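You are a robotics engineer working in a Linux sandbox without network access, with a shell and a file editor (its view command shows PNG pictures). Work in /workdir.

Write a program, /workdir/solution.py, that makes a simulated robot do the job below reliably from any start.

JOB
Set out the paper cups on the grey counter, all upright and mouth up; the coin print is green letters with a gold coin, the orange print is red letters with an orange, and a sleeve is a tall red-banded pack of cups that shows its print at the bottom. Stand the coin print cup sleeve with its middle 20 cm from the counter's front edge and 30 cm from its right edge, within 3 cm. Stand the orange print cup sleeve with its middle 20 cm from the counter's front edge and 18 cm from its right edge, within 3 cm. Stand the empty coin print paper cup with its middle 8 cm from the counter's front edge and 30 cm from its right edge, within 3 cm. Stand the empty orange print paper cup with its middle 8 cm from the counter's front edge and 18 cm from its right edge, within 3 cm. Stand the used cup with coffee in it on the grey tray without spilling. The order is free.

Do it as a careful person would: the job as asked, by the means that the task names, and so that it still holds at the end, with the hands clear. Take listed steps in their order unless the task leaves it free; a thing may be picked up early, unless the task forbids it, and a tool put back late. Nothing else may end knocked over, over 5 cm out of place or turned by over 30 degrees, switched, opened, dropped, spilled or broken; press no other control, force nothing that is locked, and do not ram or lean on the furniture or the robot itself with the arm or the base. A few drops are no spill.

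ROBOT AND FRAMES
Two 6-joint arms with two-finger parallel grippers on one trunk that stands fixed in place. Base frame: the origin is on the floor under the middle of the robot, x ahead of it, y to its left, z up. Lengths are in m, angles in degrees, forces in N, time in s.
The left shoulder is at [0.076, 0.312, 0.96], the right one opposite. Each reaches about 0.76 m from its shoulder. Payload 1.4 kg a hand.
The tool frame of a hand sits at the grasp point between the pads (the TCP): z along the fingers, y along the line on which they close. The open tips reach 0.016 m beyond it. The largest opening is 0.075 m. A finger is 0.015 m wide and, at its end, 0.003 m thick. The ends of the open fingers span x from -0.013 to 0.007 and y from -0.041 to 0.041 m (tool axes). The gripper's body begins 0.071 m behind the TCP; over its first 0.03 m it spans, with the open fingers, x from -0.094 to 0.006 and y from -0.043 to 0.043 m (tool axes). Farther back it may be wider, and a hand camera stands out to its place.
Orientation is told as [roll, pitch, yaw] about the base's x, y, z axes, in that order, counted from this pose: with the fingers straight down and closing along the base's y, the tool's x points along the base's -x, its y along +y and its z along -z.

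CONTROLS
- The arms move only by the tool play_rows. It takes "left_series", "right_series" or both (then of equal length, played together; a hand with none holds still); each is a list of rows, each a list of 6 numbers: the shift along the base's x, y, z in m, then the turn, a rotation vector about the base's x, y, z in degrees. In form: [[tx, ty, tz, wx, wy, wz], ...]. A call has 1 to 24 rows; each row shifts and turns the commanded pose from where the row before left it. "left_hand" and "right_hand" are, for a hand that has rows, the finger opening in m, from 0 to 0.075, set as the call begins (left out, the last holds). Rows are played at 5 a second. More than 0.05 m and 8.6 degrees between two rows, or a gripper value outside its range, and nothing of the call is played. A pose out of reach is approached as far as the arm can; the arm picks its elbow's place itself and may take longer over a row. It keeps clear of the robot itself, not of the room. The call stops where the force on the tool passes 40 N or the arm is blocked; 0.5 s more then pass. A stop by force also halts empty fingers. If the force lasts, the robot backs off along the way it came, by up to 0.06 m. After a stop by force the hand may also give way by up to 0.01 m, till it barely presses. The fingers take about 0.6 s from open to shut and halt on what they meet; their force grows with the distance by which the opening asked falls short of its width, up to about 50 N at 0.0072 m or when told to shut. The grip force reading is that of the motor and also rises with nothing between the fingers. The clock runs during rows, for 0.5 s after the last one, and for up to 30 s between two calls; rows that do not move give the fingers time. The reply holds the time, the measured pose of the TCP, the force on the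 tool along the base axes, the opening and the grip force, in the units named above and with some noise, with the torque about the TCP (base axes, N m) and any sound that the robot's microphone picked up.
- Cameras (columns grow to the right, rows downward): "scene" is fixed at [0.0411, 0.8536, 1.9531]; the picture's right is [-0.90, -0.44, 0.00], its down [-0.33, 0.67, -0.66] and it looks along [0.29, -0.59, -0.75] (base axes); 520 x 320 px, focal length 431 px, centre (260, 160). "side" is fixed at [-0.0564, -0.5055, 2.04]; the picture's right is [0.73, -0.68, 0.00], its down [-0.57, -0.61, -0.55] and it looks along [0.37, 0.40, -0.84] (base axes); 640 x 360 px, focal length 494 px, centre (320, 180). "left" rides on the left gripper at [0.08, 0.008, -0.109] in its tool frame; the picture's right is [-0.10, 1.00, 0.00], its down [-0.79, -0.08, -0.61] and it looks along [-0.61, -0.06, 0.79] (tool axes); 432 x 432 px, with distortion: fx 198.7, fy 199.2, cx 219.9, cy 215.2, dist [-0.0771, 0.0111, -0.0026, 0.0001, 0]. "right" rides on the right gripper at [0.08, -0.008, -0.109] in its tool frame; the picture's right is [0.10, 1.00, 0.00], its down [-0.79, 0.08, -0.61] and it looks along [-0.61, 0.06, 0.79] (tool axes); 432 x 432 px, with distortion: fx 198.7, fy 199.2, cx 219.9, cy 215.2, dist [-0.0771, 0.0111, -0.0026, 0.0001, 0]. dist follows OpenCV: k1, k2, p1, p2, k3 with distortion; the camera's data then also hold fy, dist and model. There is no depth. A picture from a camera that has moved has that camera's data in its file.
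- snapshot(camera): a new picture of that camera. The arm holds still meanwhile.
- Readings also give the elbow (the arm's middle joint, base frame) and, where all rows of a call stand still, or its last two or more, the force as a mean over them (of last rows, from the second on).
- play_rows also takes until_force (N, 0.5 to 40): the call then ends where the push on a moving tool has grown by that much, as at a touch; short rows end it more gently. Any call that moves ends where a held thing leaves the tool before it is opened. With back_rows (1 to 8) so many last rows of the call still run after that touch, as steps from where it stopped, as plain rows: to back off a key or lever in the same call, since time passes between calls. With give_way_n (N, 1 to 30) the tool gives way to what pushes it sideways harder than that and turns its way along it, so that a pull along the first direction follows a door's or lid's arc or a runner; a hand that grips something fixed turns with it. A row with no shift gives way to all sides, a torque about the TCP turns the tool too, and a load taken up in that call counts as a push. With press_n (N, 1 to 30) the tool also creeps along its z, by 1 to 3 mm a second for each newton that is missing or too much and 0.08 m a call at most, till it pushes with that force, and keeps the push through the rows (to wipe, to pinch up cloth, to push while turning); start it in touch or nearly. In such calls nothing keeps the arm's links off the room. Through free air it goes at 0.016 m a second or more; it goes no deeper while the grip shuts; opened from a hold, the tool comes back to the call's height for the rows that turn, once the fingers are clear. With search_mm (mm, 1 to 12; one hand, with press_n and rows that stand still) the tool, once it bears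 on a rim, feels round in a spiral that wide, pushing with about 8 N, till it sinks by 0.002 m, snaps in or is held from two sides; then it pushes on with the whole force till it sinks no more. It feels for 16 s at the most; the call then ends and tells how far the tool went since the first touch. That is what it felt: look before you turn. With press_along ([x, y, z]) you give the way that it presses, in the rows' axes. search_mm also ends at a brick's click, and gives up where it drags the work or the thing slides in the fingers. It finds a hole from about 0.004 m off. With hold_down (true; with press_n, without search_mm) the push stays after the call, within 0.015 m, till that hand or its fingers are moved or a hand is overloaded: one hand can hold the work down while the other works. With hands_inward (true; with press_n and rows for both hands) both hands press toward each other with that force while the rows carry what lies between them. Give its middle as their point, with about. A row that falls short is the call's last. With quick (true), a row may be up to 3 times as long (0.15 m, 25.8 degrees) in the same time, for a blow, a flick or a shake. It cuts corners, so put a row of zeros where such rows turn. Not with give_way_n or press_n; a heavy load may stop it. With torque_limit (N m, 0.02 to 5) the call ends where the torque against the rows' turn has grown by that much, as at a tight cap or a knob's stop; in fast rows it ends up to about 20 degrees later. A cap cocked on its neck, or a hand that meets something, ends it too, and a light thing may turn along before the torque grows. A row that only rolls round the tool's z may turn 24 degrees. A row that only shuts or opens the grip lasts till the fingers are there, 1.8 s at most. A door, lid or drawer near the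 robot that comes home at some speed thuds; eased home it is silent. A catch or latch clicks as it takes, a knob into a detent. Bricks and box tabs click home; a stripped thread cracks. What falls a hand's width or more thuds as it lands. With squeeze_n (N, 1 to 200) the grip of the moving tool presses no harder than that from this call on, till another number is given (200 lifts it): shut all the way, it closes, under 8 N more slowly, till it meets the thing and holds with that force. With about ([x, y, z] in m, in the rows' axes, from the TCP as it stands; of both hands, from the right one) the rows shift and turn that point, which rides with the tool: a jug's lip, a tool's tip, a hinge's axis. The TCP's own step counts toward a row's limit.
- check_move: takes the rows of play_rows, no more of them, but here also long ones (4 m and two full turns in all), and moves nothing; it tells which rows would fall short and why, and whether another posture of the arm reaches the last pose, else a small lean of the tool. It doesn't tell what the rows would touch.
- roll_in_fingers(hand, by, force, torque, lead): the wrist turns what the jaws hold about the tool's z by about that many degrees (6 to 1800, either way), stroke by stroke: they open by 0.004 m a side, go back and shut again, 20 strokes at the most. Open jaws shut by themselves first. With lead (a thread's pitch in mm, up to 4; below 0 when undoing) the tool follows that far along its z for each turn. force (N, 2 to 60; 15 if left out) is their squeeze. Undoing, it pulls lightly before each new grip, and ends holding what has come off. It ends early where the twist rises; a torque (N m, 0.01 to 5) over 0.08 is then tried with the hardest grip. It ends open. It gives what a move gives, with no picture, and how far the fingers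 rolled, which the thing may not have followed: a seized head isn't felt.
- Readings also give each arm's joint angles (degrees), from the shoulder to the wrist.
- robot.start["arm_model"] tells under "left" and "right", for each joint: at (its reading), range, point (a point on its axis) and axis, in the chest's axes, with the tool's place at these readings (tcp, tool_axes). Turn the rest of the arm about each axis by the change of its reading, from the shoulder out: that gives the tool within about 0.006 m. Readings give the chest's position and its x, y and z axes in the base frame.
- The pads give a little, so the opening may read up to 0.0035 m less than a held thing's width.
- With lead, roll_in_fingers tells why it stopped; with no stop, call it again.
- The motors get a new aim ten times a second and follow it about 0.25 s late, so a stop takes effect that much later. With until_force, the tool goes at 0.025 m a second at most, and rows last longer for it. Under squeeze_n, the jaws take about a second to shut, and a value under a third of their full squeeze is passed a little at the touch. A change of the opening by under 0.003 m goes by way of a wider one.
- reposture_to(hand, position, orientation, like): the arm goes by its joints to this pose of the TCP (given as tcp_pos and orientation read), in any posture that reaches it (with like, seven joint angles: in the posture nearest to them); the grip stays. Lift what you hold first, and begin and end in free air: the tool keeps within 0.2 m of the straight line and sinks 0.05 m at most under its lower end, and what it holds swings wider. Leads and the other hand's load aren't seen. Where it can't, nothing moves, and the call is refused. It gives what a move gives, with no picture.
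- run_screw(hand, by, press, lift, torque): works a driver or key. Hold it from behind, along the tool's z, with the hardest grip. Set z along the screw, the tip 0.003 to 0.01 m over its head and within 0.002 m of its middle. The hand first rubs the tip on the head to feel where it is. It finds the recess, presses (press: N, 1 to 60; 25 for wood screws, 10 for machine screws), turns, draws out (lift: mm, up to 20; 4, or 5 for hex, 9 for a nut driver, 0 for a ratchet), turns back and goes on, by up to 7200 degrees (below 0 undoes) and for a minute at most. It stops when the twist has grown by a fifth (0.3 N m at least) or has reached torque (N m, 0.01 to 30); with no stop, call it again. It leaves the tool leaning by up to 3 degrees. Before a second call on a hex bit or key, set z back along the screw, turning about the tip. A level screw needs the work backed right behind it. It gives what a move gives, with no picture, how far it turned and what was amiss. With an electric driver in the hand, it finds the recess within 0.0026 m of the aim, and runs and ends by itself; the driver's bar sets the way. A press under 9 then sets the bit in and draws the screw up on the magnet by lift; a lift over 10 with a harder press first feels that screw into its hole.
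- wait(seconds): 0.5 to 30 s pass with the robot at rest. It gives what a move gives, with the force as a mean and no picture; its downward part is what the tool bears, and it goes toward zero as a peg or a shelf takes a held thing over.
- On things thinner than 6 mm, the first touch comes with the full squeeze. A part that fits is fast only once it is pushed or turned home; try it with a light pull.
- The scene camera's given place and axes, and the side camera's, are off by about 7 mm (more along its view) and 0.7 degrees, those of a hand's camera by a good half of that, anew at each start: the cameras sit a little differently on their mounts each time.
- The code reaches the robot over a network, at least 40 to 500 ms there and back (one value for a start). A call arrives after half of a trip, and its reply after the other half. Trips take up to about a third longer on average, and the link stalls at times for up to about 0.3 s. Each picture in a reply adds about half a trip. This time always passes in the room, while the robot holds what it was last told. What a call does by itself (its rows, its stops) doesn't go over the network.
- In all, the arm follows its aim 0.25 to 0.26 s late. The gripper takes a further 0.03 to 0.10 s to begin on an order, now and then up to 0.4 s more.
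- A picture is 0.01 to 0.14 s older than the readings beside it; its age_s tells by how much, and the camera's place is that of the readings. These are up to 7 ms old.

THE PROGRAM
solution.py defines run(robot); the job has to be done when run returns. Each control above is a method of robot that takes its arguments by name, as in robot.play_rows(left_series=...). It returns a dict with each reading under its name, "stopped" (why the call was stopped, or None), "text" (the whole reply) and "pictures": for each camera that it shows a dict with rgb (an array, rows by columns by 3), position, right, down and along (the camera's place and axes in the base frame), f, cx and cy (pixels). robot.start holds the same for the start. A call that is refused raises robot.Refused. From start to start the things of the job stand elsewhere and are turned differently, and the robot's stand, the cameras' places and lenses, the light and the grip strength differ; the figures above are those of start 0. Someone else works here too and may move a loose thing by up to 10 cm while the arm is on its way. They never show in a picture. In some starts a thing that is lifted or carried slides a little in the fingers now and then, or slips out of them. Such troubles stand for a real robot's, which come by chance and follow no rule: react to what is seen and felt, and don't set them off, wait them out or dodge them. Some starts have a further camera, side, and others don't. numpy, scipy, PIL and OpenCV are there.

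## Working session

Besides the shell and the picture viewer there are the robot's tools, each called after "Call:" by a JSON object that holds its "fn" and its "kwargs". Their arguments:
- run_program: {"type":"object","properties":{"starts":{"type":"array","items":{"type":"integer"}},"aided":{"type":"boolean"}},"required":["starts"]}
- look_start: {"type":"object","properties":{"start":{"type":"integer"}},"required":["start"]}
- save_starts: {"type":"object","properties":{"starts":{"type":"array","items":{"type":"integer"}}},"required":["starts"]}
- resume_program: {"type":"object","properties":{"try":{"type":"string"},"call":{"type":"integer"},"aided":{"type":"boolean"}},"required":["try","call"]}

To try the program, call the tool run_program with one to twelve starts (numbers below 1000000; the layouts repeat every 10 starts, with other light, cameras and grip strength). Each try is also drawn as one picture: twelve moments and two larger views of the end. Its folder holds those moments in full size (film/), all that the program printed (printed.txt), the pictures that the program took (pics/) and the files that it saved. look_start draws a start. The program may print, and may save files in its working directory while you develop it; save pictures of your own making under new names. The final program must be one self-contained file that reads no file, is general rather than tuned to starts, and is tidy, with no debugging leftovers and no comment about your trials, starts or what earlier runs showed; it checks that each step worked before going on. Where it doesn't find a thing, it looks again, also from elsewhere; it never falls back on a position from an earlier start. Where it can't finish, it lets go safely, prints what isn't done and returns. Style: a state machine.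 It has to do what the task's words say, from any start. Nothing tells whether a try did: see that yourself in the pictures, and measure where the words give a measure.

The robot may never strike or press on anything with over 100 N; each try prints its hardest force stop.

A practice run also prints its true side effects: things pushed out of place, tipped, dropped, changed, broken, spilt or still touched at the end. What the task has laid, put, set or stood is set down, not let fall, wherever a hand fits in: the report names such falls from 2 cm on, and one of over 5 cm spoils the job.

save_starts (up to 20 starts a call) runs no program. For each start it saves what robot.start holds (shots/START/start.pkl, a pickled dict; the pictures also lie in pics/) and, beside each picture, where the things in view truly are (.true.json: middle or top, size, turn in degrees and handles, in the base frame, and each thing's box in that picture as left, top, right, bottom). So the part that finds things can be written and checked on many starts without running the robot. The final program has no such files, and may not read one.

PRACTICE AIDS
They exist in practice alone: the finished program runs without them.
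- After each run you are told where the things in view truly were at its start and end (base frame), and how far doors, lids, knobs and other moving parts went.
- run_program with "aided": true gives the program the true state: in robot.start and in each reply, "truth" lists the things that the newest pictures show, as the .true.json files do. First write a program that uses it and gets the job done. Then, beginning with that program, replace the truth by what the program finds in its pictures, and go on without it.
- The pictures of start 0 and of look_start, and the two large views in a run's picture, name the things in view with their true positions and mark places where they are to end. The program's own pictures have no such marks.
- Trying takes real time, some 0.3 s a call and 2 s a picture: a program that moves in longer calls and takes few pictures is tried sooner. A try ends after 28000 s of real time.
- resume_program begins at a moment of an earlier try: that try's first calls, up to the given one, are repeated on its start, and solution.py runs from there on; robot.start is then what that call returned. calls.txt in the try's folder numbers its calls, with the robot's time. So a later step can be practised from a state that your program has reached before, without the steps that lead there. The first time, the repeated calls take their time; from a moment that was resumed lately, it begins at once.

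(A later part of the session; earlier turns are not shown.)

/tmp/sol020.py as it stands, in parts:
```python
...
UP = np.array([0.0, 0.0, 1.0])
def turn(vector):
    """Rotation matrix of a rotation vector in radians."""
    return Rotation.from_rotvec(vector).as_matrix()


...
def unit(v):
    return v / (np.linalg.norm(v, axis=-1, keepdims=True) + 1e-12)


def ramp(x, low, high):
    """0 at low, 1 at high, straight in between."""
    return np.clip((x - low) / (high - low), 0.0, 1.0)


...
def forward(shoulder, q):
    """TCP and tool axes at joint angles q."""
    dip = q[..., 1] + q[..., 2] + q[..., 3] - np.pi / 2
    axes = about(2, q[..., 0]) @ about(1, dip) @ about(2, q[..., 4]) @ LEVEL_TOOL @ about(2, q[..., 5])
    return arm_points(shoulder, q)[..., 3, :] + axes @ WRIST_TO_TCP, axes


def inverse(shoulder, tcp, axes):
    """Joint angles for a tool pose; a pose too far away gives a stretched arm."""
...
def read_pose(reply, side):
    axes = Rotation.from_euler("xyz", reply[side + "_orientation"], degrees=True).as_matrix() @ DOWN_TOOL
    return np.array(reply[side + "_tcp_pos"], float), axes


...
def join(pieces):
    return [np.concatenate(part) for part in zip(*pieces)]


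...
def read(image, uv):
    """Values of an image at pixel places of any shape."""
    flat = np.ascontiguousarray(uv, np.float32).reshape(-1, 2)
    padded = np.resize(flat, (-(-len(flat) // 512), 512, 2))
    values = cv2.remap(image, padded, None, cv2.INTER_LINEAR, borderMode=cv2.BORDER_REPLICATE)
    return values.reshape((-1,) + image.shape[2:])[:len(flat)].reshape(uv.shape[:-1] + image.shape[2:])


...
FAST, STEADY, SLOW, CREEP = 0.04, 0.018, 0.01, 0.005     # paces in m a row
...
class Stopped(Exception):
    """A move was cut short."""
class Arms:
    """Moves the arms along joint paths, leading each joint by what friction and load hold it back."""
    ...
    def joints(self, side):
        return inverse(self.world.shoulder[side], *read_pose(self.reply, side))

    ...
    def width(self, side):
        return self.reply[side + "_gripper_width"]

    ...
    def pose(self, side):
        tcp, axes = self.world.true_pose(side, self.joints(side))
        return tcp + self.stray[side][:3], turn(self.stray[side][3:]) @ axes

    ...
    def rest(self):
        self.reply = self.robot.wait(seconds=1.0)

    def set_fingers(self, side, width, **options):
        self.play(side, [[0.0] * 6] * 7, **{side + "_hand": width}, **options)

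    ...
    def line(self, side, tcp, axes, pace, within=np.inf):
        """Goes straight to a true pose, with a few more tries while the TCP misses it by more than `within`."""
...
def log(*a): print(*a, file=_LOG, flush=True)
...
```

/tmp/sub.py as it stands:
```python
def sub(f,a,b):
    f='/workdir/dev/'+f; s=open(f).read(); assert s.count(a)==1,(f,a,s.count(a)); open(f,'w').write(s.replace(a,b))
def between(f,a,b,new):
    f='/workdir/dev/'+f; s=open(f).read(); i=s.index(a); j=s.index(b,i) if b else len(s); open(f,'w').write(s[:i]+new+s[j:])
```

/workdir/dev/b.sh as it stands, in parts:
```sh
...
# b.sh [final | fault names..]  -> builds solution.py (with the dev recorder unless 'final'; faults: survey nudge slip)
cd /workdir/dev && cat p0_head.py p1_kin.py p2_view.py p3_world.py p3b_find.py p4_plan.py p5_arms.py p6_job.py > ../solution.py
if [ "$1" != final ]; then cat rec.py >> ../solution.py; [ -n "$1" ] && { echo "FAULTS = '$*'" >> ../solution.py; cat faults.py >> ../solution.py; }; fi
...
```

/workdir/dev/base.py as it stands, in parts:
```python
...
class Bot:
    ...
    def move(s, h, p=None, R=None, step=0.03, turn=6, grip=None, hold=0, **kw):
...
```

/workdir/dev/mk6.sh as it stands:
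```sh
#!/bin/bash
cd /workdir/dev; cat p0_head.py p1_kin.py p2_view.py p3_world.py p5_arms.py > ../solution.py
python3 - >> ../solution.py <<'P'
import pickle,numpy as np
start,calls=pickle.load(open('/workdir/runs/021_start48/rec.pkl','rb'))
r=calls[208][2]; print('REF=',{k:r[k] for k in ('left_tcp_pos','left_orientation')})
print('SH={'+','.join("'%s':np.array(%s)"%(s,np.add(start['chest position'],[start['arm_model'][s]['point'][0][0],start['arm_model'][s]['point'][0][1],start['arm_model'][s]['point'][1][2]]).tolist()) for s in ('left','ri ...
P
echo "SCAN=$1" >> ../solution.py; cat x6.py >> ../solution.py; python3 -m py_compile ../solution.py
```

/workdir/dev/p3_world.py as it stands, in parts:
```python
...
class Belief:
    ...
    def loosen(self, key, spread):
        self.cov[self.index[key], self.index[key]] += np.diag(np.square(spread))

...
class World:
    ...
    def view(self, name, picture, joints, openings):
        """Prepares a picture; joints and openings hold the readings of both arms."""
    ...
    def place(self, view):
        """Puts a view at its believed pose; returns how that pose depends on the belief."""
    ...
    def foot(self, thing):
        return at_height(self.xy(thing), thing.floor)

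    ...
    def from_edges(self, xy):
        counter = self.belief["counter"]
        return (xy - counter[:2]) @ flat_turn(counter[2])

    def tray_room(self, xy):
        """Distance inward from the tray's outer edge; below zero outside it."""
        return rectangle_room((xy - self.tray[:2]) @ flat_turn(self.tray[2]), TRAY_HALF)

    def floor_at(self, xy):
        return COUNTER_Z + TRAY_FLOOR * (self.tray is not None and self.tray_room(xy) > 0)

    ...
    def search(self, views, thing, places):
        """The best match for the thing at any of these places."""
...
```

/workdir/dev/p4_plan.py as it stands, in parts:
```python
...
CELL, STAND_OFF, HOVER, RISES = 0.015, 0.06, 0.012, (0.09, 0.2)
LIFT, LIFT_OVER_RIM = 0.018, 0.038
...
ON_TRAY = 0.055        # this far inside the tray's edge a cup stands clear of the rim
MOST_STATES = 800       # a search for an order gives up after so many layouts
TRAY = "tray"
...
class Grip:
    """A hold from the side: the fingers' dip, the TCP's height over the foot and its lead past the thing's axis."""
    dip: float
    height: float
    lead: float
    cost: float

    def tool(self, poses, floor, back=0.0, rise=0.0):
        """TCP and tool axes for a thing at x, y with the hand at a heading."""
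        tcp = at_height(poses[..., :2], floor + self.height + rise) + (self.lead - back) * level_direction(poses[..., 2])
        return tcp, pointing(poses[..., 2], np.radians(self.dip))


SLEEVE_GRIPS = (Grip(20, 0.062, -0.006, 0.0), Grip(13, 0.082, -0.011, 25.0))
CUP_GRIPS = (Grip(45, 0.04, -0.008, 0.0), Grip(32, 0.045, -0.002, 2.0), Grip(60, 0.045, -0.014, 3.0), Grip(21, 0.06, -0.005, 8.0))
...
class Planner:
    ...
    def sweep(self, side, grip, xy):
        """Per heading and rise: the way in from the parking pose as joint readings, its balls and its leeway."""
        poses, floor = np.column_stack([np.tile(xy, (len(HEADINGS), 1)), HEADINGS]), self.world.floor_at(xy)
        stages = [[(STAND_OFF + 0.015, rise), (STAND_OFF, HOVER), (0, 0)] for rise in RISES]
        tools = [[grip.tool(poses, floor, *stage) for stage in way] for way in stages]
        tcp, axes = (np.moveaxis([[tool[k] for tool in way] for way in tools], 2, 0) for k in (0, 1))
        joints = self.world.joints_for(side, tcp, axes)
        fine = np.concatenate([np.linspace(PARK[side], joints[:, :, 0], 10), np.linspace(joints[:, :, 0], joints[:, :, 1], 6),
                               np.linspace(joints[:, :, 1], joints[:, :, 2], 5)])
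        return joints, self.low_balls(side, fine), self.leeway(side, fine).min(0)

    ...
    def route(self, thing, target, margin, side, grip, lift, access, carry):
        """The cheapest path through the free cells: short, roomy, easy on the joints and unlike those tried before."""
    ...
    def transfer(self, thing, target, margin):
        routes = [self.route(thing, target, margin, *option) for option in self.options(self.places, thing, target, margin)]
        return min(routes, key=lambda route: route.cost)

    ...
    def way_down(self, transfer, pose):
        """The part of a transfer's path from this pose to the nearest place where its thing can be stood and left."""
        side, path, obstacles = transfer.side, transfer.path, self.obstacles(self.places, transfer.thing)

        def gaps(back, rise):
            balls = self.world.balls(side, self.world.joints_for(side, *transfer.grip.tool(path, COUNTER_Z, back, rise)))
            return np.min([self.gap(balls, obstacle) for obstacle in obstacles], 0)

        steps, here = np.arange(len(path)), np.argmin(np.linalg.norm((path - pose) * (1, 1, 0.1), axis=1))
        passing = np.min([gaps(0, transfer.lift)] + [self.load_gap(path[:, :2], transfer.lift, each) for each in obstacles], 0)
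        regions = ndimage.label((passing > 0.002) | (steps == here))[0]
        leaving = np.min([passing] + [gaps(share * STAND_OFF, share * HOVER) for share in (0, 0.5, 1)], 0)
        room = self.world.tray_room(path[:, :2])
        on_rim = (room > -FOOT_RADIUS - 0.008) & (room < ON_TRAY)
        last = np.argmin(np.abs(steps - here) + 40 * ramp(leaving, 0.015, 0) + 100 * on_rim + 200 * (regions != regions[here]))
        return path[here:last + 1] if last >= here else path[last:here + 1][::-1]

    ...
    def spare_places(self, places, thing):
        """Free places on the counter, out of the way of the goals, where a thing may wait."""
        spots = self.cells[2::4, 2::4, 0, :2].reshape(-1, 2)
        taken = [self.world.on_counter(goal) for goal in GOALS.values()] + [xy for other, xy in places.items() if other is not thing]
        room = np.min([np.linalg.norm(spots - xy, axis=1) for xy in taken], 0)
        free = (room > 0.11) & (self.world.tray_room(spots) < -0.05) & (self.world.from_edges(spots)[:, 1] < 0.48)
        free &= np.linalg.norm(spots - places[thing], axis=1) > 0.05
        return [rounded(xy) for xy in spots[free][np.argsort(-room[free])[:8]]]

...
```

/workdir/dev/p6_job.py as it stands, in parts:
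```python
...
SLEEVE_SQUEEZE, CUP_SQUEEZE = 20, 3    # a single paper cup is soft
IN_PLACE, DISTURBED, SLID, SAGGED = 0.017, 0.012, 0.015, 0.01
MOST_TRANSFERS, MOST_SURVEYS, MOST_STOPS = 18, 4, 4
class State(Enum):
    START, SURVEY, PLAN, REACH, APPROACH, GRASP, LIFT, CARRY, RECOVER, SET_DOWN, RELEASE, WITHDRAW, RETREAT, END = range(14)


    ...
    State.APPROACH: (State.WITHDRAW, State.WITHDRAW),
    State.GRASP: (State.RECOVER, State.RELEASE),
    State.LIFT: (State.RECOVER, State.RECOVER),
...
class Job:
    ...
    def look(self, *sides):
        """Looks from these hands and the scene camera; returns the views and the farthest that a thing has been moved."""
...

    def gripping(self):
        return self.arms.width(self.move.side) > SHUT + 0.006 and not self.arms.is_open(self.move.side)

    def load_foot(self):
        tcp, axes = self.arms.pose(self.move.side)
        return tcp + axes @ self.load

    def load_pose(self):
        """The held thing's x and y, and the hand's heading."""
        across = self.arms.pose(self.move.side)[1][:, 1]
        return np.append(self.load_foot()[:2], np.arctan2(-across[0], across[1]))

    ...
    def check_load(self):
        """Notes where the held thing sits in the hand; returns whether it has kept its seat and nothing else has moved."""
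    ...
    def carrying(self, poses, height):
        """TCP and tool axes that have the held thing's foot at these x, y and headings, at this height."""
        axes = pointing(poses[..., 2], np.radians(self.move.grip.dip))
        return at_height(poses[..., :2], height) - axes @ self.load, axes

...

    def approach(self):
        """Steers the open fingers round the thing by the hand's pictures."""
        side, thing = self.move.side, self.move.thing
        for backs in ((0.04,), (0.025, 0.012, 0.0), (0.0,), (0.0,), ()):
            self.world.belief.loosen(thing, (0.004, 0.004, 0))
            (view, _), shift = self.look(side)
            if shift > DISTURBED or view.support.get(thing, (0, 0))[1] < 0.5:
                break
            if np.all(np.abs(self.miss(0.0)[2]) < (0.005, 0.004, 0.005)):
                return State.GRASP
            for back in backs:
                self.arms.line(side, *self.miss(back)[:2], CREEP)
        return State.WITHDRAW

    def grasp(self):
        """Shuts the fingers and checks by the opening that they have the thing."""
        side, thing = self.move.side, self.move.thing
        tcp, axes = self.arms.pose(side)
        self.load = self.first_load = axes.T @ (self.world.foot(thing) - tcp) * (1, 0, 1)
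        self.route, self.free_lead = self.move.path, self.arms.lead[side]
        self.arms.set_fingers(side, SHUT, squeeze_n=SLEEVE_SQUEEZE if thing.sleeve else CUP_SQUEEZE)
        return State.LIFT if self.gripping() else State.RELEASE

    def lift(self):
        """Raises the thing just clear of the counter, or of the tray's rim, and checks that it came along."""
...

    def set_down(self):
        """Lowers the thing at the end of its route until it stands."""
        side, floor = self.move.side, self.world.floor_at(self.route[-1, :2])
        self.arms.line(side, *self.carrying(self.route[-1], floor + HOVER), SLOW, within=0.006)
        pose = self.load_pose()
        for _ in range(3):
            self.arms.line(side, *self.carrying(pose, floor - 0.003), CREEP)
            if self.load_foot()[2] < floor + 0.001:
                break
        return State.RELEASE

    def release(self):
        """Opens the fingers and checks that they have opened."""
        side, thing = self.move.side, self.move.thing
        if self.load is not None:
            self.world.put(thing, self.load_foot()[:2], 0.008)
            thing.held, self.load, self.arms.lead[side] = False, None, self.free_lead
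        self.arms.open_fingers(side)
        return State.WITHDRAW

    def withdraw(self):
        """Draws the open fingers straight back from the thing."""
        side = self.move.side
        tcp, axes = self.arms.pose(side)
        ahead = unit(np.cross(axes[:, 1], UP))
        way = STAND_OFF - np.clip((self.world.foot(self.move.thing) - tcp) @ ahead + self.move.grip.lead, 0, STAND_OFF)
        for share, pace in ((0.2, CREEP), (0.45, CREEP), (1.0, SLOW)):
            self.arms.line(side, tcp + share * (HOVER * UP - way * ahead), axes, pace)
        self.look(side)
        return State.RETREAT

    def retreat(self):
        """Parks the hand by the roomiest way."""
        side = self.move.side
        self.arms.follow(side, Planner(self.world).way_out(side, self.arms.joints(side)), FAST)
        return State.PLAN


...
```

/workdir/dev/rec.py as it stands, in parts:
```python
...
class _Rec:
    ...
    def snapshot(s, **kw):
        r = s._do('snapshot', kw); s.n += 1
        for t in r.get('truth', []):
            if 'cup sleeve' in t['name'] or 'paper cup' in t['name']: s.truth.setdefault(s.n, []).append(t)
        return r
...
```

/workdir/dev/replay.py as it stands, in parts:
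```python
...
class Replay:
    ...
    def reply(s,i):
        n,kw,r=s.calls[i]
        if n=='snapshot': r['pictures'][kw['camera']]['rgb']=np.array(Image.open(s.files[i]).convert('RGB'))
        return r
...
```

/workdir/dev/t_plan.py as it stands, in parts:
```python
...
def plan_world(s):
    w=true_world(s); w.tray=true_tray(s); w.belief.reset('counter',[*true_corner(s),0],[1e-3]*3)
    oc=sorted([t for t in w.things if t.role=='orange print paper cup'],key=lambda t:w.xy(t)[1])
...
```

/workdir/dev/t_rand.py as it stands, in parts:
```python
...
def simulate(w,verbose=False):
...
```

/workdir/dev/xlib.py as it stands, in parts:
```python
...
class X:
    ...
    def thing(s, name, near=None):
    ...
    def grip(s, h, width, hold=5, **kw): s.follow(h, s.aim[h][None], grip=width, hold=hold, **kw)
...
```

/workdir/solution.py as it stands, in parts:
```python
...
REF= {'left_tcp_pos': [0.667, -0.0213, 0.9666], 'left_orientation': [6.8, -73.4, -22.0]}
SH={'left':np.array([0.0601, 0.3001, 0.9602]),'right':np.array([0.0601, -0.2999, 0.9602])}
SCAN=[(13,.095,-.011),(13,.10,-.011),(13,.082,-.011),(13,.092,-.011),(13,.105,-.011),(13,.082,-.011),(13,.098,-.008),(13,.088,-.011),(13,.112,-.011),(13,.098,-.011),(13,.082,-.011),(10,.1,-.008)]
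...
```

```bash
cd /workdir
cat > dev/tilts2.py <<'E'
import sys,re,glob
for d in sys.argv[1:]:
    try: L=open(d+'/log.txt').read().split('\n')
    except: continue
    cur=None; st=''; seq=[]
    for l in L:
        if 'MOVE' in l: cur=l.split('head')[0].strip()[5:]; seq=[]
        if 'FAULT nudge' in l: cur=None
        if l.startswith('== ->'):
            new=l.split()[2]
            if new=='RETREAT' and cur and 'sleeve' in cur and seq: print(d[5:],'%-28s'%cur,' '.join(seq)); seq=[]
            st=new
            if st in('RECOVER',): seq.append(st)
        m=re.search(r'z (\S+) tilt (\S+) miss',l)
        if m and st in('LIFT','CARRY','RECOVER','WITHDRAW'): seq.append(('| ' if st=='WITHDRAW' else '')+'%.0f/t%s'%(float(m.group(1)),m.group(2)))
E
python3 dev/tilts2.py runs/01[59]_* runs/02[01]* | sort -k6,6n -s; cat dev/t_rand.py
```

```text
015_start25 coin sleeve right dip 13     0/t0 16/t1 22/t1 18/t1 | 18/t1
015_start25 orange sleeve right dip 13   17/t1 15/t1 19/t0 | 19/t0
015_start27 coin sleeve right dip 13     12/t1 RECOVER 12/t1 | 0/t0
015_start27 coin sleeve right dip 13     16/t1 14/t0 20/t0 18/t0 | 18/t0
015_start27 orange sleeve right dip 13   17/t0 16/t0 19/t1 21/t1 | -0/t0
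015_start28 coin sleeve right dip 13     18/t0 14/t1 16/t0 | 0/t0
015_start28 orange sleeve right dip 13   1/t1 RECOVER 2/t1 | -0/t0
015_start28 orange sleeve right dip 13   19/t0 15/t0 18/t1 | -0/t0
015_start30 coin sleeve left dip 13      14/t1 20/t1 20/t2 22/t1 | 0/t0
015_start33 coin sleeve right dip 13     14/t1 18/t1 26/t0 | 0/t0
015_start33 orange sleeve right dip 13   15/t0 16/t0 19/t0 | -0/t0
015_start35 coin sleeve right dip 13     16/t0 18/t1 20/t1 18/t1 | 18/t1
015_start35 orange sleeve right dip 13   21/t1 8/t2 12/t2 | -0/t0
015_start36 coin sleeve left dip 13      14/t1 18/t0 16/t0 16/t0 | 0/t0
015_start37 coin sleeve right dip 13     14/t1 16/t1 18/t0 18/t0 | 0/t0
015_start37 orange sleeve right dip 13   21/t1 15/t1 20/t0 | -0/t0
015_start39 coin sleeve right dip 13     12/t2 16/t0 18/t1 20/t0 | 0/t0
015_start39 orange sleeve right dip 13   15/t0 16/t1 20/t0
019_start31 coin sleeve right dip 13     16/t1 14/t1 18/t0 | 0/t0
019_start31 orange sleeve right dip 13   15/t0 17/t0 | -0/t0
019_start32 coin sleeve right dip 13     14/t0 12/t0 18/t0 | 0/t0
019_start32 orange sleeve right dip 13   15/t1 15/t1 16/t1 | -0/t0
019_start34 orange sleeve right dip 13   14/t0 13/t0 20/t0 21/t1 | -0/t0
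019_start36 coin sleeve left dip 13      12/t1 16/t1 16/t0 16/t0 16/t1 | 0/t0
019_start38 coin sleeve right dip 13     18/t1 8/t1 12/t1 18/t2 24/t1 | 24/t1
019_start38 orange sleeve right dip 13   12/t2 10/t2 18/t1 | -0/t0
019_start39 coin sleeve right dip 13     18/t2 16/t2 18/t2 24/t1 | 0/t0
019_start39 orange sleeve right dip 13   13/t1 13/t1 18/t0 | -0/t0
019_start41 coin sleeve right dip 13     18/t0 10/t1 16/t1 | 0/t0
019_start41 orange sleeve right dip 13   17/t0 16/t0 | -0/t0
019_start49 coin sleeve right dip 13     16/t0 18/t1 20/t0 | 20/t0
019_start49 orange sleeve right dip 13   13/t1 16/t0 20/t1 | 20/t1
020_start40 coin sleeve left dip 13      14/t1 16/t0 14/t2 20/t0 | 0/t0
020_start43 coin sleeve right dip 13     14/t1 16/t1 18/t0 22/t1 | 0/t0
020_start43 orange sleeve right dip 13   16/t0 11/t1 19/t0 | -0/t0
020_start44 orange sleeve right dip 13   15/t2 16/t2 19/t1 21/t1 | -0/t0
020_start46 coin sleeve left dip 13      14/t1 14/t0 16/t0 16/t0 16/t1 | 0/t0
020_start47 orange sleeve right dip 13   16/t0 14/t0 22/t1 20/t1 | -0/t0
021_start45 coin sleeve right dip 13     16/t1 18/t0 18/t1 20/t1 | 0/t0
021_start45 orange sleeve right dip 13   17/t1 15/t1 19/t1 16/t0 | -0/t0
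021_start48 coin sleeve left dip 13      | 4/t13
021_start50 orange sleeve right dip 13   17/t0 19/t0 18/t1 | -0/t0
021_start50 coin sleeve left dip 13      14/t1 16/t0 14/t1 20/t1 | 0/t0
021_start53 coin sleeve right dip 13     14/t1 18/t1 22/t1 | 0/t0
021_start53 orange sleeve right dip 13   16/t1 17/t1 20/t1 | -0/t0
015_start30 orange sleeve right dip 20   18/t2 16/t2 17/t2 | -0/t0
019_start34 coin sleeve right dip 20     16/t2 16/t2 20/t1 22/t2 18/t2 | 0/t0
019_start36 orange sleeve right dip 20   18/t1 8/t3 17/t2 22/t2 17/t2 | 17/t2
020_start40 orange sleeve right dip 20   18/t2 18/t2 20/t2 | 20/t2
020_start44 coin sleeve right dip 20     16/t2 16/t2 20/t2 22/t1 16/t2 | 0/t0
020_start46 orange sleeve right dip 20   14/t2 16/t2 16/t2 20/t1 | -0/t0
020_start47 coin sleeve right dip 20     20/t1 14/t1 22/t0 20/t1 | 20/t1
021_start42 orange sleeve right dip 20   16/t2 14/t3 14/t2 | -0/t0
021_start42 coin sleeve right dip 20     12/t3 8/t6 14/t6 16/t7 | 0/t0
021_start42 orange sleeve right dip 20   12/t3 11/t3 24/t2 15/t2 | -0/t0
# t_rand.py seed0 seed1 nudge : planner on random layouts
exec(open('/workdir/dev/t_plan.py').read().split("if __name__")[0])
def rand_world(seed,nudge):
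    r=np.random.default_rng(seed); w=Scene(start(0))
    c=np.array([r.choice([0.30,0.35]),r.choice([-0.13,-0.18,-0.23,-0.28,-0.33,-0.38,-0.43])])
    w.belief.reset('counter',[*c,0],[1e-3]*3); w.tray=np.array([r.uniform(0.52,0.69),c[1]+r.uniform(0.63,0.66),r.uniform(-0.11,0.11)])
    dx=r.uniform(-0.04,0.03)
    nominal={'coin sleeve':(0.685,0.365),'orange sleeve':(0.635,0.105),'coin cup':(0.445,0.395),COFFEE:(0.555,0.395),'orange cup':(0.66,0.24)}
    while True:
        P={k:np.array([x+dx,c[1]+y])+r.uniform(-1,1,2)*(0.02,0.035) for k,(x,y) in nominal.items()}
        if nudge:
            k=r.choice(list(P)); P[k]=P[k]+r.uniform(0.04,0.1)*level_direction(np.float64(r.uniform(0,6.283)))[:2]
        Q=np.array(list(P.values())); D=np.linalg.norm(Q[:,None]-Q,axis=-1)+np.eye(5)
        if D.min()>0.09 and w.tray_room(Q).max()<-0.04 and w.from_edges(Q).min()>0.035: break
    for k,p in P.items():
        th=Thing('sleeve' in k,k); w.things.append(th); w.put(th,p,0.001)
    return w,(k if 0 else None)
def simulate(w,verbose=False):
    todo=list(w.things); ms=[]; t0=time.time(); worst=0
    for k in range(12):
        if not todo: break
        t1=time.time(); P=Planner(w); orig=P.transfer; M=[]
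        P.transfer=lambda th,ta,m:(M.append(m),orig(th,ta,m))[1]
        T=P.next_transfer(todo); worst=max(worst,time.time()-t1)
        if T is None: break
        end=T.path[-1,:2]; done=rounded(end) in P.targets(T.thing); ms.append('%s%s%d:%d%s'%(T.thing.role[0]+T.thing.role.split()[1][0],T.side[0].upper(),T.grip.dip,1000*M[0],'' if done else '*'))
        w.put(T.thing,end,0.001)
        if T.thing in todo: todo.remove(T.thing)
        if not done: todo.append(T.thing)
    return todo,ms,worst
if __name__=='__main__':
    a,b,n=map(int,sys.argv[1:4])
    for seed in range(a,b):
        w,_=rand_world(seed,n); lay=' '.join('%s(%.2f,%.2f)'%(t.role[0]+t.role.split()[1][0],*w.xy(t)) for t in w.things); c=w.belief['counter'][:2].copy()
        todo,ms,worst=simulate(w)
        import resource; print(seed,'FAIL %s'%[t.role for t in todo] if todo else 'ok',c,lay,' '.join(ms),'%.0fs'%worst,resource.getrusage(0).ru_maxrss//1000,"MB",flush=True)
```

```bash
cd /workdir
cat > dev/x7.py <<'E'
class _W:
    def true_pose(s,side,q): return forward(s.shoulder[side],q)
    def joints_for(s,side,t,a): return inverse(s.shoulder[side],t,a)
def run(robot):
    np.set_printoptions(precision=1,suppress=True)
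    w=_W(); w.shoulder=SH
    A=Arms(robot,w); robot.snapshot(camera='scene')
    def sl():
        t=[t for t in A.reply.get('truth',[]) if 'coin print cup sleeve' in t['name']][0]; return np.array(t['centre']),t['tilt'],t['yaw']
    A.rest(); c0=sl()[0]
    ax0=read_pose(REF,'left')[1]; a0=unit(np.cross(ax0[:,1],UP)); foot0=np.array(REF['left_tcp_pos'])+0.023*a0-0.0826*UP
    def st():
        c,tl,y=sl(); m=A.pose('left')[0]-t
        return '[%.0f,%.1f,%.0f F%.1f t%d y%d]'%(1000*m@ahead,1000*m@ax[:,1],1000*m[2],A.reply['left_grasp_force'],tl,y)
    for opening,rel,h,ins,outs in SCAN:
        dy=(sl()[2]-48+rel+15)%30-15
        ax=turn(UP*np.radians(dy))@ax0; ahead=unit(np.cross(ax[:,1],UP)); t=foot0+h*UP-0.011*ahead+(sl()[0]-c0)*(1,1,0)
        try:
            A.line('left',t-0.045*ahead+ins[0][1]*UP,ax,SLOW,within=0.003)
            A.set_fingers('left',0.066,squeeze_n=200); A.set_fingers('left',opening); out=['w%.1f'%(1000*A.width('left'))]
            for b,u in ins: A.line('left',t-b*ahead+u*UP,ax,CREEP); out+=[st()]
            out=out[:1]+out[-2:]+['| out']
            for b,u in outs: A.line('left',t-b*ahead+u*UP,ax,CREEP); out+=[st()]
            print(opening,rel,h,'slide' if ins[0][1] else 'flat ',*out)
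        except Stopped as e: print('stopped',e)
        if sl()[1]>3: break
E
sed 's/x6.py/x7.py/' dev/mk6.sh > dev/mk7.sh; chmod +x dev/mk7.sh
dev/mk7.sh "(lambda I,O,F:[(o,r,.1,i,O) for o,r,i in [(.075,0,I),(.075,0,F),(.075,3,I),(.075,3,F),(.075,-3,I),(.075,-3,F),(.0745,0,I),(.0745,3,I),(.0745,-3,I),(.0745,0,F),(.074,0,I)]])([(.025,.025),(.011,.025),(0,0)],[(.007,-.018),(.02,-.018),(.04,-.01)],[(.025,0),(.012,0),(0,0)])"
```

```text
(no output)
```

Call:
{"fn": "resume_program", "kwargs": {"try": "021_start48", "call": 205, "aided": true}}

```text
start 48: the program ran to its end; ended at 564 s after 102 calls; force stops 0; side effects: none; picture: runs/025_start48/film.png
truly, at the start (base frame, m): orange print paper cup middle [0.551, -0.011, 0.939], turned 81.0 degrees; tray top [0.523, 0.257, 0.904], turned 3.0 degrees; orange print paper cup middle [0.635, -0.159, 0.939], turned 59.0 degrees; service counter top [0.48, 0.39, 0.9], turned -90.0 degrees; coin print paper cup middle [0.448, -0.01, 0.939], turned 101.0 degrees; coin print cup sleeve middle [0.675, -0.031, 1.002], turned 48.0 degrees; orange print cup sleeve middle [0.607, -0.303, 1.005], turned -96.0 degrees; microfibre cloth middle [0.51, 0.619, 0.903], its own corners [[0.345, 0.789, 0.903], [0.343, 0.465, 0.904], [0.666, 0.457, 0.903], [0.668, 0.779, 0.905]], 100% lying open; sorting tray middle [0.523, 0.257, 0.911], turned 3.0 degrees; right stock cupboard door middle [0.394, -0.134, 0.51], turned to 0.0 degrees (shut 0.0, open 108.0); ink pad middle [0.76, -0.301, 0.908], turned -90.0 degrees
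truly, at the end (base frame, m): orange print paper cup middle [0.525, 0.214, 0.943], turned 81.0 degrees; tray top [0.523, 0.257, 0.904], turned 3.0 degrees; orange print paper cup middle [0.432, -0.198, 0.939], turned 118.0 degrees; service counter top [0.48, 0.39, 0.9], turned -90.0 degrees; coin print paper cup middle [0.41, -0.116, 0.939], turned 102.0 degrees; coin print cup sleeve middle [0.709, -0.03, 1.002], turned 9.0 degrees; orange print cup sleeve middle [0.607, -0.303, 1.005], turned -96.0 degrees; rubber stamp middle [0.78, -0.171, 0.939], turned -90.0 degrees; sorting tray middle [0.523, 0.257, 0.911], turned 3.0 degrees; ink pad middle [0.76, -0.301, 0.908], turned -90.0 degrees
truly, parts that move: right stock cupboard door turns from 0 (shut) to 108 (open) degrees: 0 at the start, 0 to 0 on the way, 0 at the end; light switch rocker turns from -7 (shut) to 7 (open) degrees: 7 at the start, 7 to 7 on the way, 7 at the end
0.075 0 0.1 slide w74.9 [-11,0.7,24 F0.0 t0 y47] [2,-0.1,14 F0.4 t3 y43] | out [-7,0.4,-12 F0.0 t0 y42] [-21,0.4,-28 F0.0 t0 y42] [-41,-1.1,-14 F0.1 t0 y42]
0.075 0 0.1 flat  w74.6 [-12,-0.7,0 F0.2 t0 y40] [0,1.0,0 F0.1 t0 y34] | out [-7,-1.3,-17 F0.0 t0 y34] [-20,0.3,-20 F0.0 t0 y34] [-41,0.6,-10 F0.1 t0 y34]
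0.075 3 0.1 slide w74.7 [-11,0.7,25 F0.0 t0 y34] [2,-0.1,13 F0.7 t3 y33] | out [-4,-0.1,-4 F0.9 t0 y31] [-23,-0.8,-30 F0.1 t0 y31] [-43,0.0,-18 F0.1 t0 y31]
0.075 3 0.1 flat  w74.4 [-12,1.0,-1 F0.4 t0 y34] [1,-0.4,2 F0.3 t0 y43] | out [-8,-1.6,-21 F0.1 t0 y43] [-20,0.1,-18 F0.0 t0 y43] [-40,-0.4,-10 F0.0 t0 y43]
0.075 -3 0.1 slide w74.7 [-12,0.8,24 F0.1 t0 y41] [3,0.5,12 F0.1 t2 y36] | out [-6,-1.8,-11 F0.1 t0 y35] [-22,0.1,-30 F0.1 t0 y35] [-42,0.6,-15 F0.0 t0 y35]
0.075 -3 0.1 flat  w74.7 [-11,-0.0,6 F0.0 t0 y35] [-3,0.9,-27 F0.7 t2 y34] | out [-3,-2.8,17 F0.2 t0 y33] [-19,0.7,-22 F0.0 t0 y33] [-40,0.3,-15 F0.0 t0 y33]
0.0745 0 0.1 slide w74.7 [-10,0.7,25 F0.4 t0 y34] [1,-1.1,3 F0.0 t0 y37] | out [-8,-0.4,-20 F0.1 t0 y37] [-21,-0.8,-18 F0.1 t0 y37] [-40,-0.9,-11 F0.0 t0 y37]
0.0745 3 0.1 slide w74.6 [-11,0.8,25 F0.1 t0 y37] [3,0.3,19 F1.3 t3 y36] | out [-8,-0.0,-13 F0.1 t0 y34] [-21,-0.8,-30 F0.0 t0 y34] [-42,0.2,-17 F0.1 t0 y34]
0.0745 -3 0.1 slide w74.5 [-14,4.3,37 F0.1 t0 y33] [-4,-0.1,-20 F0.0 t1 y31] | out [-6,-1.0,-6 F0.0 t0 y31] [-18,3.0,-2 F0.1 t0 y32] [-40,-1.7,-10 F0.1 t0 y32]
0.0745 0 0.1 flat  w74.8 [-9,-1.0,16 F1.0 t1 y27] [-7,1.4,-13 F0.3 t1 y24] | out [-4,-0.9,9 F0.0 t2 y23] [-20,3.0,-9 F0.0 t0 y10] [-38,-1.7,-8 F0.1 t0 y11]
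0.074 0 0.1 slide w73.6 [-10,1.7,26 F0.1 t0 y11] [4,0.4,19 F0.0 t4 y10] | out [-6,-0.3,-7 F0.1 t0 y9] [-22,-0.4,-29 F0.1 t0 y9] [-42,0.1,-19 F0.0 t0 y9]
```

```bash
cd /workdir
cd dev; cp p4_plan.py /tmp/p4_old.py; cp p6_job.py /tmp/p6_old.py; cat sub.py; cat t_plan.py; python3 - <<'E'
from sub import *
f='p4_plan.py'
sub(f,'''    lead: float
    cost: float

    def tool(''','''    lead: float
    cost: float
    duck: float = 0.0   # fingers that a thing fills leave it downward, so that a pinch cannot drag it over

    def way_back(self):
        """The distances back and the rises by which the open fingers leave a thing."""
        return (0.008, -self.duck), (0.027, 0.005 - self.duck), (STAND_OFF, HOVER)

    def tool(''')
sub(f,'''SLEEVE_GRIPS = (Grip(20, 0.062, -0.006, 0.0), Grip(13, 0.082, -0.011, 25.0))''','''SLEEVE_GRIPS = (Grip(13, 0.096, -0.011, 0.0, duck=0.016), Grip(20, 0.062, -0.008, 25.0))''')
sub(f,'''        stages = [[(STAND_OFF + 0.015, rise), (STAND_OFF, HOVER), (0, 0)] for rise in RISES]''','''        stages = [[(STAND_OFF + 0.015, rise), (STAND_OFF, HOVER), (0, 0), *grip.way_back()[:2]] for rise in RISES]''')
sub(f,'''                               np.linspace(joints[:, :, 1], joints[:, :, 2], 5)])''','''                               np.linspace(joints[:, :, 1], joints[:, :, 2], 5), np.moveaxis(joints[:, :, 3:], 2, 0)])''')
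sub(f,'''[gaps(share * STAND_OFF, share * HOVER) for share in (0, 0.5, 1)], 0)''','''[gaps(*stage) for stage in ((0, 0), *transfer.grip.way_back())], 0)''')
E
```

```text
def sub(f,a,b):
    f='/workdir/dev/'+f; s=open(f).read(); assert s.count(a)==1,(f,a,s.count(a)); open(f,'w').write(s.replace(a,b))
def between(f,a,b,new):
    f='/workdir/dev/'+f; s=open(f).read(); i=s.index(a); j=s.index(b,i) if b else len(s); open(f,'w').write(s[:i]+new+s[j:])
exec(open('/workdir/dev/lib.py').read())
def plan_world(s):
    w=true_world(s); w.tray=true_tray(s); w.belief.reset('counter',[*true_corner(s),0],[1e-3]*3)
    oc=sorted([t for t in w.things if t.role=='orange print paper cup'],key=lambda t:w.xy(t)[1])
    for t in w.things: t.role={'coin print paper cup':'coin cup','coin print cup sleeve':'coin sleeve','orange print cup sleeve':'orange sleeve','orange print paper cup':'orange cup'}[t.role]
    oc[1].role=COFFEE
    w.things.sort(key=lambda t:not t.sleeve)
    return w
if __name__=='__main__':
  for s in (0,1,2,3,5,6,7,8,9):
    w=plan_world(s); todo=list(w.things); print('layout',s)
    for k in range(8):
        if not todo: break
        t0=time.time(); P=Planner(w); 
        orig=P.transfer; M=[]
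        P.transfer=lambda th,ta,m:(M.append(m),orig(th,ta,m))[1]
        T=P.next_transfer(todo)
        if T is None: print('  FAIL',[t.role for t in todo]); break
        end=T.path[-1,:2]; done=rounded(end) in P.targets(T.thing)
        print('  %-13s %-5s dip %d m %.3f head %4.0f->%4.0f n %2d cost %5.1f %s %.1fs'%(T.thing.role,T.side,T.grip.dip,M[0],*np.degrees(T.path[[0,-1],2]),len(T.path),T.cost,'' if done else 'PARK %s'%w.from_edges(end),time.time()-t0))
        w.put(T.thing,end,0.001)
        if T.thing in todo: todo.remove(T.thing)
        if not done: todo.append(T.thing)
```

```bash
cd /workdir/dev; cat lib.py | head -30; cat > t_grips.py <<'E'
exec(open('/workdir/dev/t_rand.py').read().split("if __name__")[0])
V={'old':(Grip(20,.062,-.006,0.),Grip(13,.082,-.011,25.)),'hi':(Grip(13,.096,-.011,0.,.016),),'hi+20':(Grip(13,.096,-.011,0.,.016),Grip(20,.062,-.008,25.)),
   'hi+hi8':(Grip(13,.096,-.011,0.,.016),Grip(8,.108,-.011,5.,.016)),'hi+hi18':(Grip(13,.096,-.011,0.,.016),Grip(18,.096,-.011,5.,.016))}
for v in sys.argv[1:]:
    SLEEVE_GRIPS=V[v]
    for s in (0,1,2,3,5,6,7,8,9):
        todo,ms,worst=simulate(plan_world(s)); print(v,s,'FAIL' if todo else 'ok',' '.join(ms),'%.0fs'%worst,flush=True)
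E
(python3 t_grips.py old hi > /tmp/g1.txt &  python3 t_grips.py hi+hi8 hi+hi18 > /tmp/g2.txt; wait); cat /tmp/g1.txt /tmp/g2.txt
```

```text
import sys,glob,json,pickle,os,time
from PIL import Image, ImageDraw
for _f in sorted(glob.glob('/workdir/dev/p[0-4]*_*.py')): exec(compile(open(_f).read(),_f,'exec'))
np.set_printoptions(precision=4, suppress=True, linewidth=170)
def start(s): return pickle.load(open(f'/workdir/shots/{s}/start.pkl','rb'))
def truth(s):
    seen={}
    for k in (s%10,s%10+10):
      for f in glob.glob(f'/workdir/shots/{k}/pics/*.true.json'):
        for t in json.load(open(f))['things']: seen[t['name'],str(t.get('centre'))]=t
    return list(seen.values())
def big(v,k=2,g=0.7): return cv2.resize((255*(v.rgb/255)**g).astype('uint8'),None,fx=k,fy=k,interpolation=cv2.INTER_CUBIC)
def dots(im,uv,k,cols=None):
    for i,u in enumerate(uv):
        if abs(u).max()<3000: cv2.circle(im,tuple(np.round(((u+.5)*k-.5)*8).astype(int)),8,(0,255,255) if cols is None or cols[i]>0.5 else (255,0,255),-1,cv2.LINE_AA,3)
    return im
def joints_of(w,d): return {h:inverse(w.shoulder[h],*read_pose(d,h)) for h in SIDES}
def true_things(s): return [(np.array(t['centre'][:2]),'sleeve' in t['name'],t['size'][2],t['name']) for t in truth(s) if 'sleeve' in t['name'] or 'paper cup' in t['name']]
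def true_corner(s): return np.array([t['top'][:2] for t in truth(s) if t['name']=='service counter'][0])-[0.13,0.77]
def overlay(w,v,k=2):
    im=big(v,k)
    b=cv2.resize(v.blocked,None,fx=k,fy=k)>0.5; im[b]=im[b]//2+np.uint8([0,0,50])
    for key,(p,t,o,so),m in w.outlines(v):
        seen=w.in_sight(v,p,key)
        if seen.sum():
            uv,n=v.normals(p[seen],t[seen],o[seen]); off,tr=v.find_edges(uv,n,so[seen],1); dots(im,uv,k,tr)
    return im
def true_world(s,d=None):
    w=Scene(d or start(s))
    for p,sl,h,n in true_things(s):Traceback (most recent call last):
Traceback (most recent call last):
  File "/workdir/dev/t_grips.py", line 1, in <module>
    exec(open('/workdir/dev/t_rand.py').read().split("if __name__")[0])
    ~~~~^^^^^^^^^^^^^^^^^^^^^^^^^^^^^^^^^^^^^^^^^^^^^^^^^^^^^^^^^^^^^^^
  File "/workdir/dev/t_grips.py", line 1, in <module>
    exec(open('/workdir/dev/t_rand.py').read().split("if __name__")[0])
    ~~~~^^^^^^^^^^^^^^^^^^^^^^^^^^^^^^^^^^^^^^^^^^^^^^^^^^^^^^^^^^^^^^^
  File "<string>", line 2
    exec(open('/workdir/dev/t_plan.py').read().split("
                                                     ^
SyntaxError: unterminated string literal (detected at line 2)
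  File "<string>", line 2
    exec(open('/workdir/dev/t_plan.py').read().split("
                                                     ^
SyntaxError: unterminated string literal (detected at line 2)
```

```bash
cd /workdir/dev; sed -i '1s/.*/exec(open("\/workdir\/dev\/t_rand.py").read().rsplit("\\nif __name__",1)[0])/' t_grips.py
(python3 t_grips.py old hi > /tmp/g1.txt &  python3 t_grips.py hi+hi8 hi+hi18 > /tmp/g2.txt; wait); cat /tmp/g1.txt /tmp/g2.txt
```

```text
old 0 ok ucL45:23 ocR32:23 csR13:23 osR20:23 ccL45:30 2s
old 1 ok ocR45:18 csR13:18 osR13:18 ccL45:23 ucL45:23 3s
old 2 ok ocR32:14 ccL45:14 ucL45:14 csR13:14 osR20:14 3s
old 3 ok ocR32:18 csR13:18 osR13:18 ccL45:18 ucL45:18 2s
old 5 ok ocR21:11 csR20:11 osR13:11 ccL32:14 ucL45:14 3s
old 6 ok ocL21:14 csL13:14 osR20:23 ccL45:23 ucL45:30 3s
old 7 ok ucL45:11 ocR32:11 csR20:11 osR13:11 ccL32:30 3s
old 8 ok ocR45:14 ccL45:14 ucL45:14 osR20:14* csR13:18 osR13:18 5s
old 9 ok ucL45:18 ocR32:18 csR13:18 osR13:18 ccL45:30 2s
hi 0 ok ucL45:23 ocR32:23 csR13:23 osR13:23 ccL45:30 2s
hi 1 ok ocR45:18 csR13:18 osR13:18 ccL45:23 ucL45:23 2s
hi 2 ok ocR32:11 csR13:11 osR13:11 ccL45:11 ucL45:11 2s
hi 3 ok ocR32:18 csR13:18 osR13:18 ccL45:18 ucL45:18 2s
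hi 5 ok ocR21:11 csR13:11 osR13:11 ccL32:14 ucL45:14 2s
hi 6 ok ocL21:14 csL13:14 osR13:23 ccL45:23 ucL45:30 2s
hi 7 ok ucL45:11 ocR32:11 csR13:11 osR13:11 ccL32:30 3s
hi 8 ok ocR45:14 ccL45:14 ucL45:14 osR13:14* csR13:18 osR13:18 5s
hi 9 ok ucL45:18 ocR32:18 csR13:18 osR13:18 ccL45:30 2s
hi+hi8 0 ok ucL45:23 ocR32:23 csR13:23 osR8:30 ccL45:30 2s
hi+hi8 1 ok ocR45:18 csR13:18 osR8:23 ccL45:23 ucL45:23 3s
hi+hi8 2 ok ocR32:18 osR8:18 ccL45:18 ucL45:18 csL8:18 2s
hi+hi8 3 ok ocR32:18 ccL45:23 ucL45:23 csR13:23 osR8:23 2s
hi+hi8 5 ok ocR21:14 csR13:14 osR8:14 ccL32:14 ucL45:14 3s
hi+hi8 6 ok ocL21:14 csL13:14 osR13:23 ccL45:23 ucL45:30 3s
hi+hi8 7 ok ocR32:14 csR13:14 osR8:14 ccL45:14 ucL45:14 2s
hi+hi8 8 ok ocR45:11 osR13:11 ccL45:11 ucL45:11 csL8:11 2s
hi+hi8 9 ok ocR32:23 ccL45:23 ucL45:23 csR8:23 osR8:23 3s
hi+hi18 0 ok ucL45:23 ocR32:23 csR13:23 osR13:23 ccL45:30 2s
hi+hi18 1 ok ocR45:18 csR13:18 osR13:18 ccL45:23 ucL45:23 3s
hi+hi18 2 ok ocR32:14 ccL45:14 ucL45:14 csR13:14 osR18:14 3s
hi+hi18 3 ok ocR32:18 csR13:18 osR13:18 ccL45:18 ucL45:18 2s
hi+hi18 5 ok ocR21:14 csR13:14 osR18:14 ccL32:14 ucL45:14 3s
hi+hi18 6 ok ocL21:14 csL13:14 osR13:23 ccL45:23 ucL45:30 3s
hi+hi18 7 ok ocR32:14 csR13:14 osR18:14 ccL45:14 ucL45:14 2s
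hi+hi18 8 ok ocR45:11 osR13:11 ccL45:11 ucL45:11 csL18:11 2s
hi+hi18 9 ok ucL45:18 ocR32:18 csR13:18 osR13:18 ccL45:30 2s
```

```bash
cd /workdir/dev; python3 - <<'E'
import glob,re,numpy as np
V=[]
for f in glob.glob('/workdir/runs/01[59]_*/log.txt')+glob.glob('/workdir/runs/02[01]_*/log.txt'):
    st='';z=[];cur=''
    for l in open(f):
        if 'MOVE' in l: cur=l.split('head')[0]
        if l.startswith('== ->'):
            if st=='SET_DOWN' and z: V.append((z[-1]-3,len(z),f[14:25],cur))
            st=l.split()[2]; z=[]
        m=re.search(r'line . off \[(.*?)\]',l)
        if m: z.append(float(m.group(1).split()[2]))
V.sort(); print(len(V),np.percentile([v[0] for v in V],[0,5,25,50,75,95,99]).round(1)); print(*V[-8:],sep='\n')
# extra approach rounds
import collections; C=collections.Counter()
for f in glob.glob('/workdir/runs/01[59]_*/log.txt')+glob.glob('/workdir/runs/02[01]_*/log.txt'):
    st='';ms=[]
    for l in open(f):
        if 'MOVE' in l: cur=l.split('head')[0]
        if l.startswith('== ->'):
            if st=='APPROACH':
                C[len(ms)]+=1
                if len(ms)>3: print(f[14:25],cur,ms[2:])
            st=l.split()[2]; ms=[]
        m=re.search(r'miss \[(.*?)\]',l)
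        if m: ms.append(m.group(1))
print(C)
E
python3 moved.py ../runs/021_* | head -30
```

```text
150 [-4.1 -2.3 -0.9 -0.3  0.3  1.2  3.3]
(1.2000000000000002, 4, '021_start42', '   MOVE orange sleeve right dip 20 ')
(1.2999999999999998, 4, '021_start42', '   MOVE orange sleeve right dip 20 ')
(1.2999999999999998, 4, '021_start42', '   MOVE used cup left dip 45 ')
(1.4000000000000004, 4, '015_start24', '   MOVE used cup left dip 32 ')
(1.7000000000000002, 4, '015_start36', '   MOVE coin sleeve left dip 13 ')
(1.7999999999999998, 4, '015_start27', '   MOVE coin sleeve right dip 13 ')
(4.8, 4, '021_start42', '   MOVE coin sleeve right dip 20 ')
(13.0, 4, '021_start51', '   MOVE orange sleeve right dip 20 ')
021_start45    MOVE coin cup right dip 45  [' 5.   0.7 -0.8', ' 1.1  2.6 -1.3']
021_start48    MOVE coin sleeve left dip 13  ['-6.5  0.   0.7', '-7.2  0.1 -0.4', '-8.3  1.1  0. ']
Counter({3: 150, 1: 14, 4: 1, 5: 1})
../runs/021_start42
    376
    call 196 orange print paper cup [0.546 0.025 0.981]->[0.539 0.175 0.943]
../runs/021_start45
    331
    call 144 orange print paper cup [0.546 0.041 0.979]->[0.563 0.171 0.943]
../runs/021_start48
    302
    call 151 orange print paper cup [0.55  0.12  0.978]->[0.525 0.214 0.943]
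    call 211 coin print cup sleeve [ 0.675 -0.031  1.002]->[ 0.682 -0.034  1.003]
    call 214 coin print cup sleeve [ 0.682 -0.034  1.003]->[ 0.69  -0.036  1.004]
    call 217 coin print cup sleeve [ 0.69  -0.036  1.004]->[ 0.698 -0.039  1.005]
    call 222 coin print cup sleeve [ 0.698 -0.039  1.005]->[ 0.639 -0.018  1.013]
    call 225 coin print cup sleeve [ 0.639 -0.018  1.013]->[0.19  0.413 0.036]
../runs/021_start50
    353
    call 269 orange print paper cup [0.536 0.155 0.976]->[0.541 0.276 0.943]
../runs/021_start51
    223
    call 143 orange print paper cup [ 0.493 -0.033  0.939]->[0.218 0.185 0.031]
    call 143 orange print cup sleeve [ 0.619 -0.281  1.013]->[ 0.533 -0.238  0.936]
    call 144 orange print paper cup [ 0.435 -0.199  0.939]->[ 0.493 -0.033  0.939]
../runs/021_start53
    305
    call 178 orange print paper cup [0.544 0.071 0.98 ]->[0.583 0.216 0.943]
```

```bash
cd /workdir/dev; python3 - <<'E'
from sub import *
f='p4_plan.py'
sub(f,'''SLEEVE_GRIPS = (Grip(13, 0.096, -0.011, 0.0, duck=0.016), Grip(20, 0.062, -0.008, 25.0))''',
'''SLEEVE_GRIPS = (Grip(13, 0.096, -0.011, 0.0, 0.016), Grip(18, 0.094, -0.011, 3.0, 0.016), Grip(8, 0.106, -0.011, 8.0, 0.016))''')
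sub(f,'''        free = (room > 0.11) & (self.world.tray_room(spots) < -0.05) & (self.world.from_edges(spots)[:, 1] < 0.48)''',
'''        free = (room > 0.11) & (self.world.tray_room(spots) < -0.05) & np.all(self.world.from_edges(spots) < SPARE_AREA, 1)''')
sub(f,'''MOST_STATES = 800       # a search''','''SPARE_AREA = (0.27, 0.48)   # a thing waits no farther than this from the counter's front and right edges
MOST_STATES = 800      # a search''')
f='p6_job.py'
sub(f,'''IN_PLACE, DISTURBED, SLID, SAGGED = 0.017, 0.012, 0.015, 0.01''','''IN_PLACE, DISTURBED, SLID, SAGGED, ALOFT = 0.017, 0.012, 0.015, 0.01, 0.009
ALIGNED, MOST_SHORT = (0.005, 0.004, 0.005), 0.009   # the fingers' miss ahead, sideways and up; how far short they may hold a sleeve''')
sub(f,'''    START, SURVEY, PLAN, REACH, APPROACH, GRASP, LIFT, CARRY, RECOVER, SET_DOWN, RELEASE, WITHDRAW, RETREAT, END = range(14)''',
'''    START, SURVEY, PLAN, REACH, APPROACH, ALIGN, GRASP, LIFT, CARRY, RECOVER, SET_DOWN, RELEASE, WITHDRAW, RETREAT, END = range(15)''')
sub(f,'''    State.GRASP: (State.RECOVER''','''    State.ALIGN: (State.WITHDRAW, State.WITHDRAW),
    State.GRASP: (State.RECOVER''')
sub(f,'''    def gripping(self):''','''    def in_view(self):
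        """Measures the thing from the hand that goes for it; returns whether it shows plainly and nothing has been moved."""
        self.world.belief.loosen(self.move.thing, (0.004, 0.004, 0))
        (view, _), shift = self.look(self.move.side)
        return shift < DISTURBED and view.support.get(self.move.thing, (0, 0))[1] > 0.5

    def gripping(self):''')
between(f,'    def approach(self):','    def grasp(self):','''    def approach(self):
        """Steers the open fingers round the thing by the hand's pictures."""
        for backs in ((0.04,), (0.025, 0.012, 0.0)):
            if not self.in_view():
                return State.WITHDRAW
            for back in backs:
                self.arms.line(self.move.side, *self.miss(back)[:2], CREEP, within=0.005)
        return State.ALIGN

    def align(self):
        """Checks and trims the fingers' place. A sleeve fills them and tips if it is pushed, so there they go no deeper."""
        for _ in range(3):
            if not self.in_view():
                break
            short = max(-self.miss(0.0)[2][0], 0) * self.move.thing.sleeve
            if short > MOST_SHORT:
                break
            tcp, axes, miss = self.miss(short)
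            if np.all(np.abs(miss) < ALIGNED):
                return State.GRASP
            self.arms.line(self.move.side, tcp, axes, CREEP)
        return State.WITHDRAW

''')
between(f,'    def set_down(self):','    def release(self):','''    def set_down(self):
        """Lowers the thing at the end of its route until it stands; if it is held up there, takes it back."""
        side, floor = self.move.side, self.world.floor_at(self.route[-1, :2])
        self.arms.line(side, *self.carrying(self.route[-1], floor + HOVER), SLOW, within=0.006)
        pose, lead = self.load_pose(), self.arms.lead[side]
        for _ in range(3):
            self.arms.line(side, *self.carrying(pose, floor - 0.003), CREEP)
            if self.load_foot()[2] < floor + 0.001:
                return State.RELEASE
        self.check_load()
        way_back = self.move.path[self.move.nearest(pose)::-1]
        if self.load_foot()[2] < floor + ALOFT or len(way_back) < 2:
            return State.RELEASE
        self.route, self.arms.lead[side], self.first_load = way_back, lead, self.load
        raise Stopped("something is in the way")

''')
between(f,'    def withdraw(self):','    def retreat(self):','''    def withdraw(self):
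        """Draws the open fingers back from the thing."""
        side, grip = self.move.side, self.move.grip
        tcp, axes = self.arms.pose(side)
        ahead = unit(np.cross(axes[:, 1], UP))
        share = ramp((self.world.foot(self.move.thing) - tcp) @ ahead + grip.lead, STAND_OFF, 0)
        for (back, rise), pace in zip(grip.way_back(), (CREEP, CREEP, SLOW)):
            self.arms.line(side, tcp + share * (rise * UP - back * ahead), axes, pace)
        self.look(side)
        return State.RETREAT

''')
E
```

```text
(no output)
```

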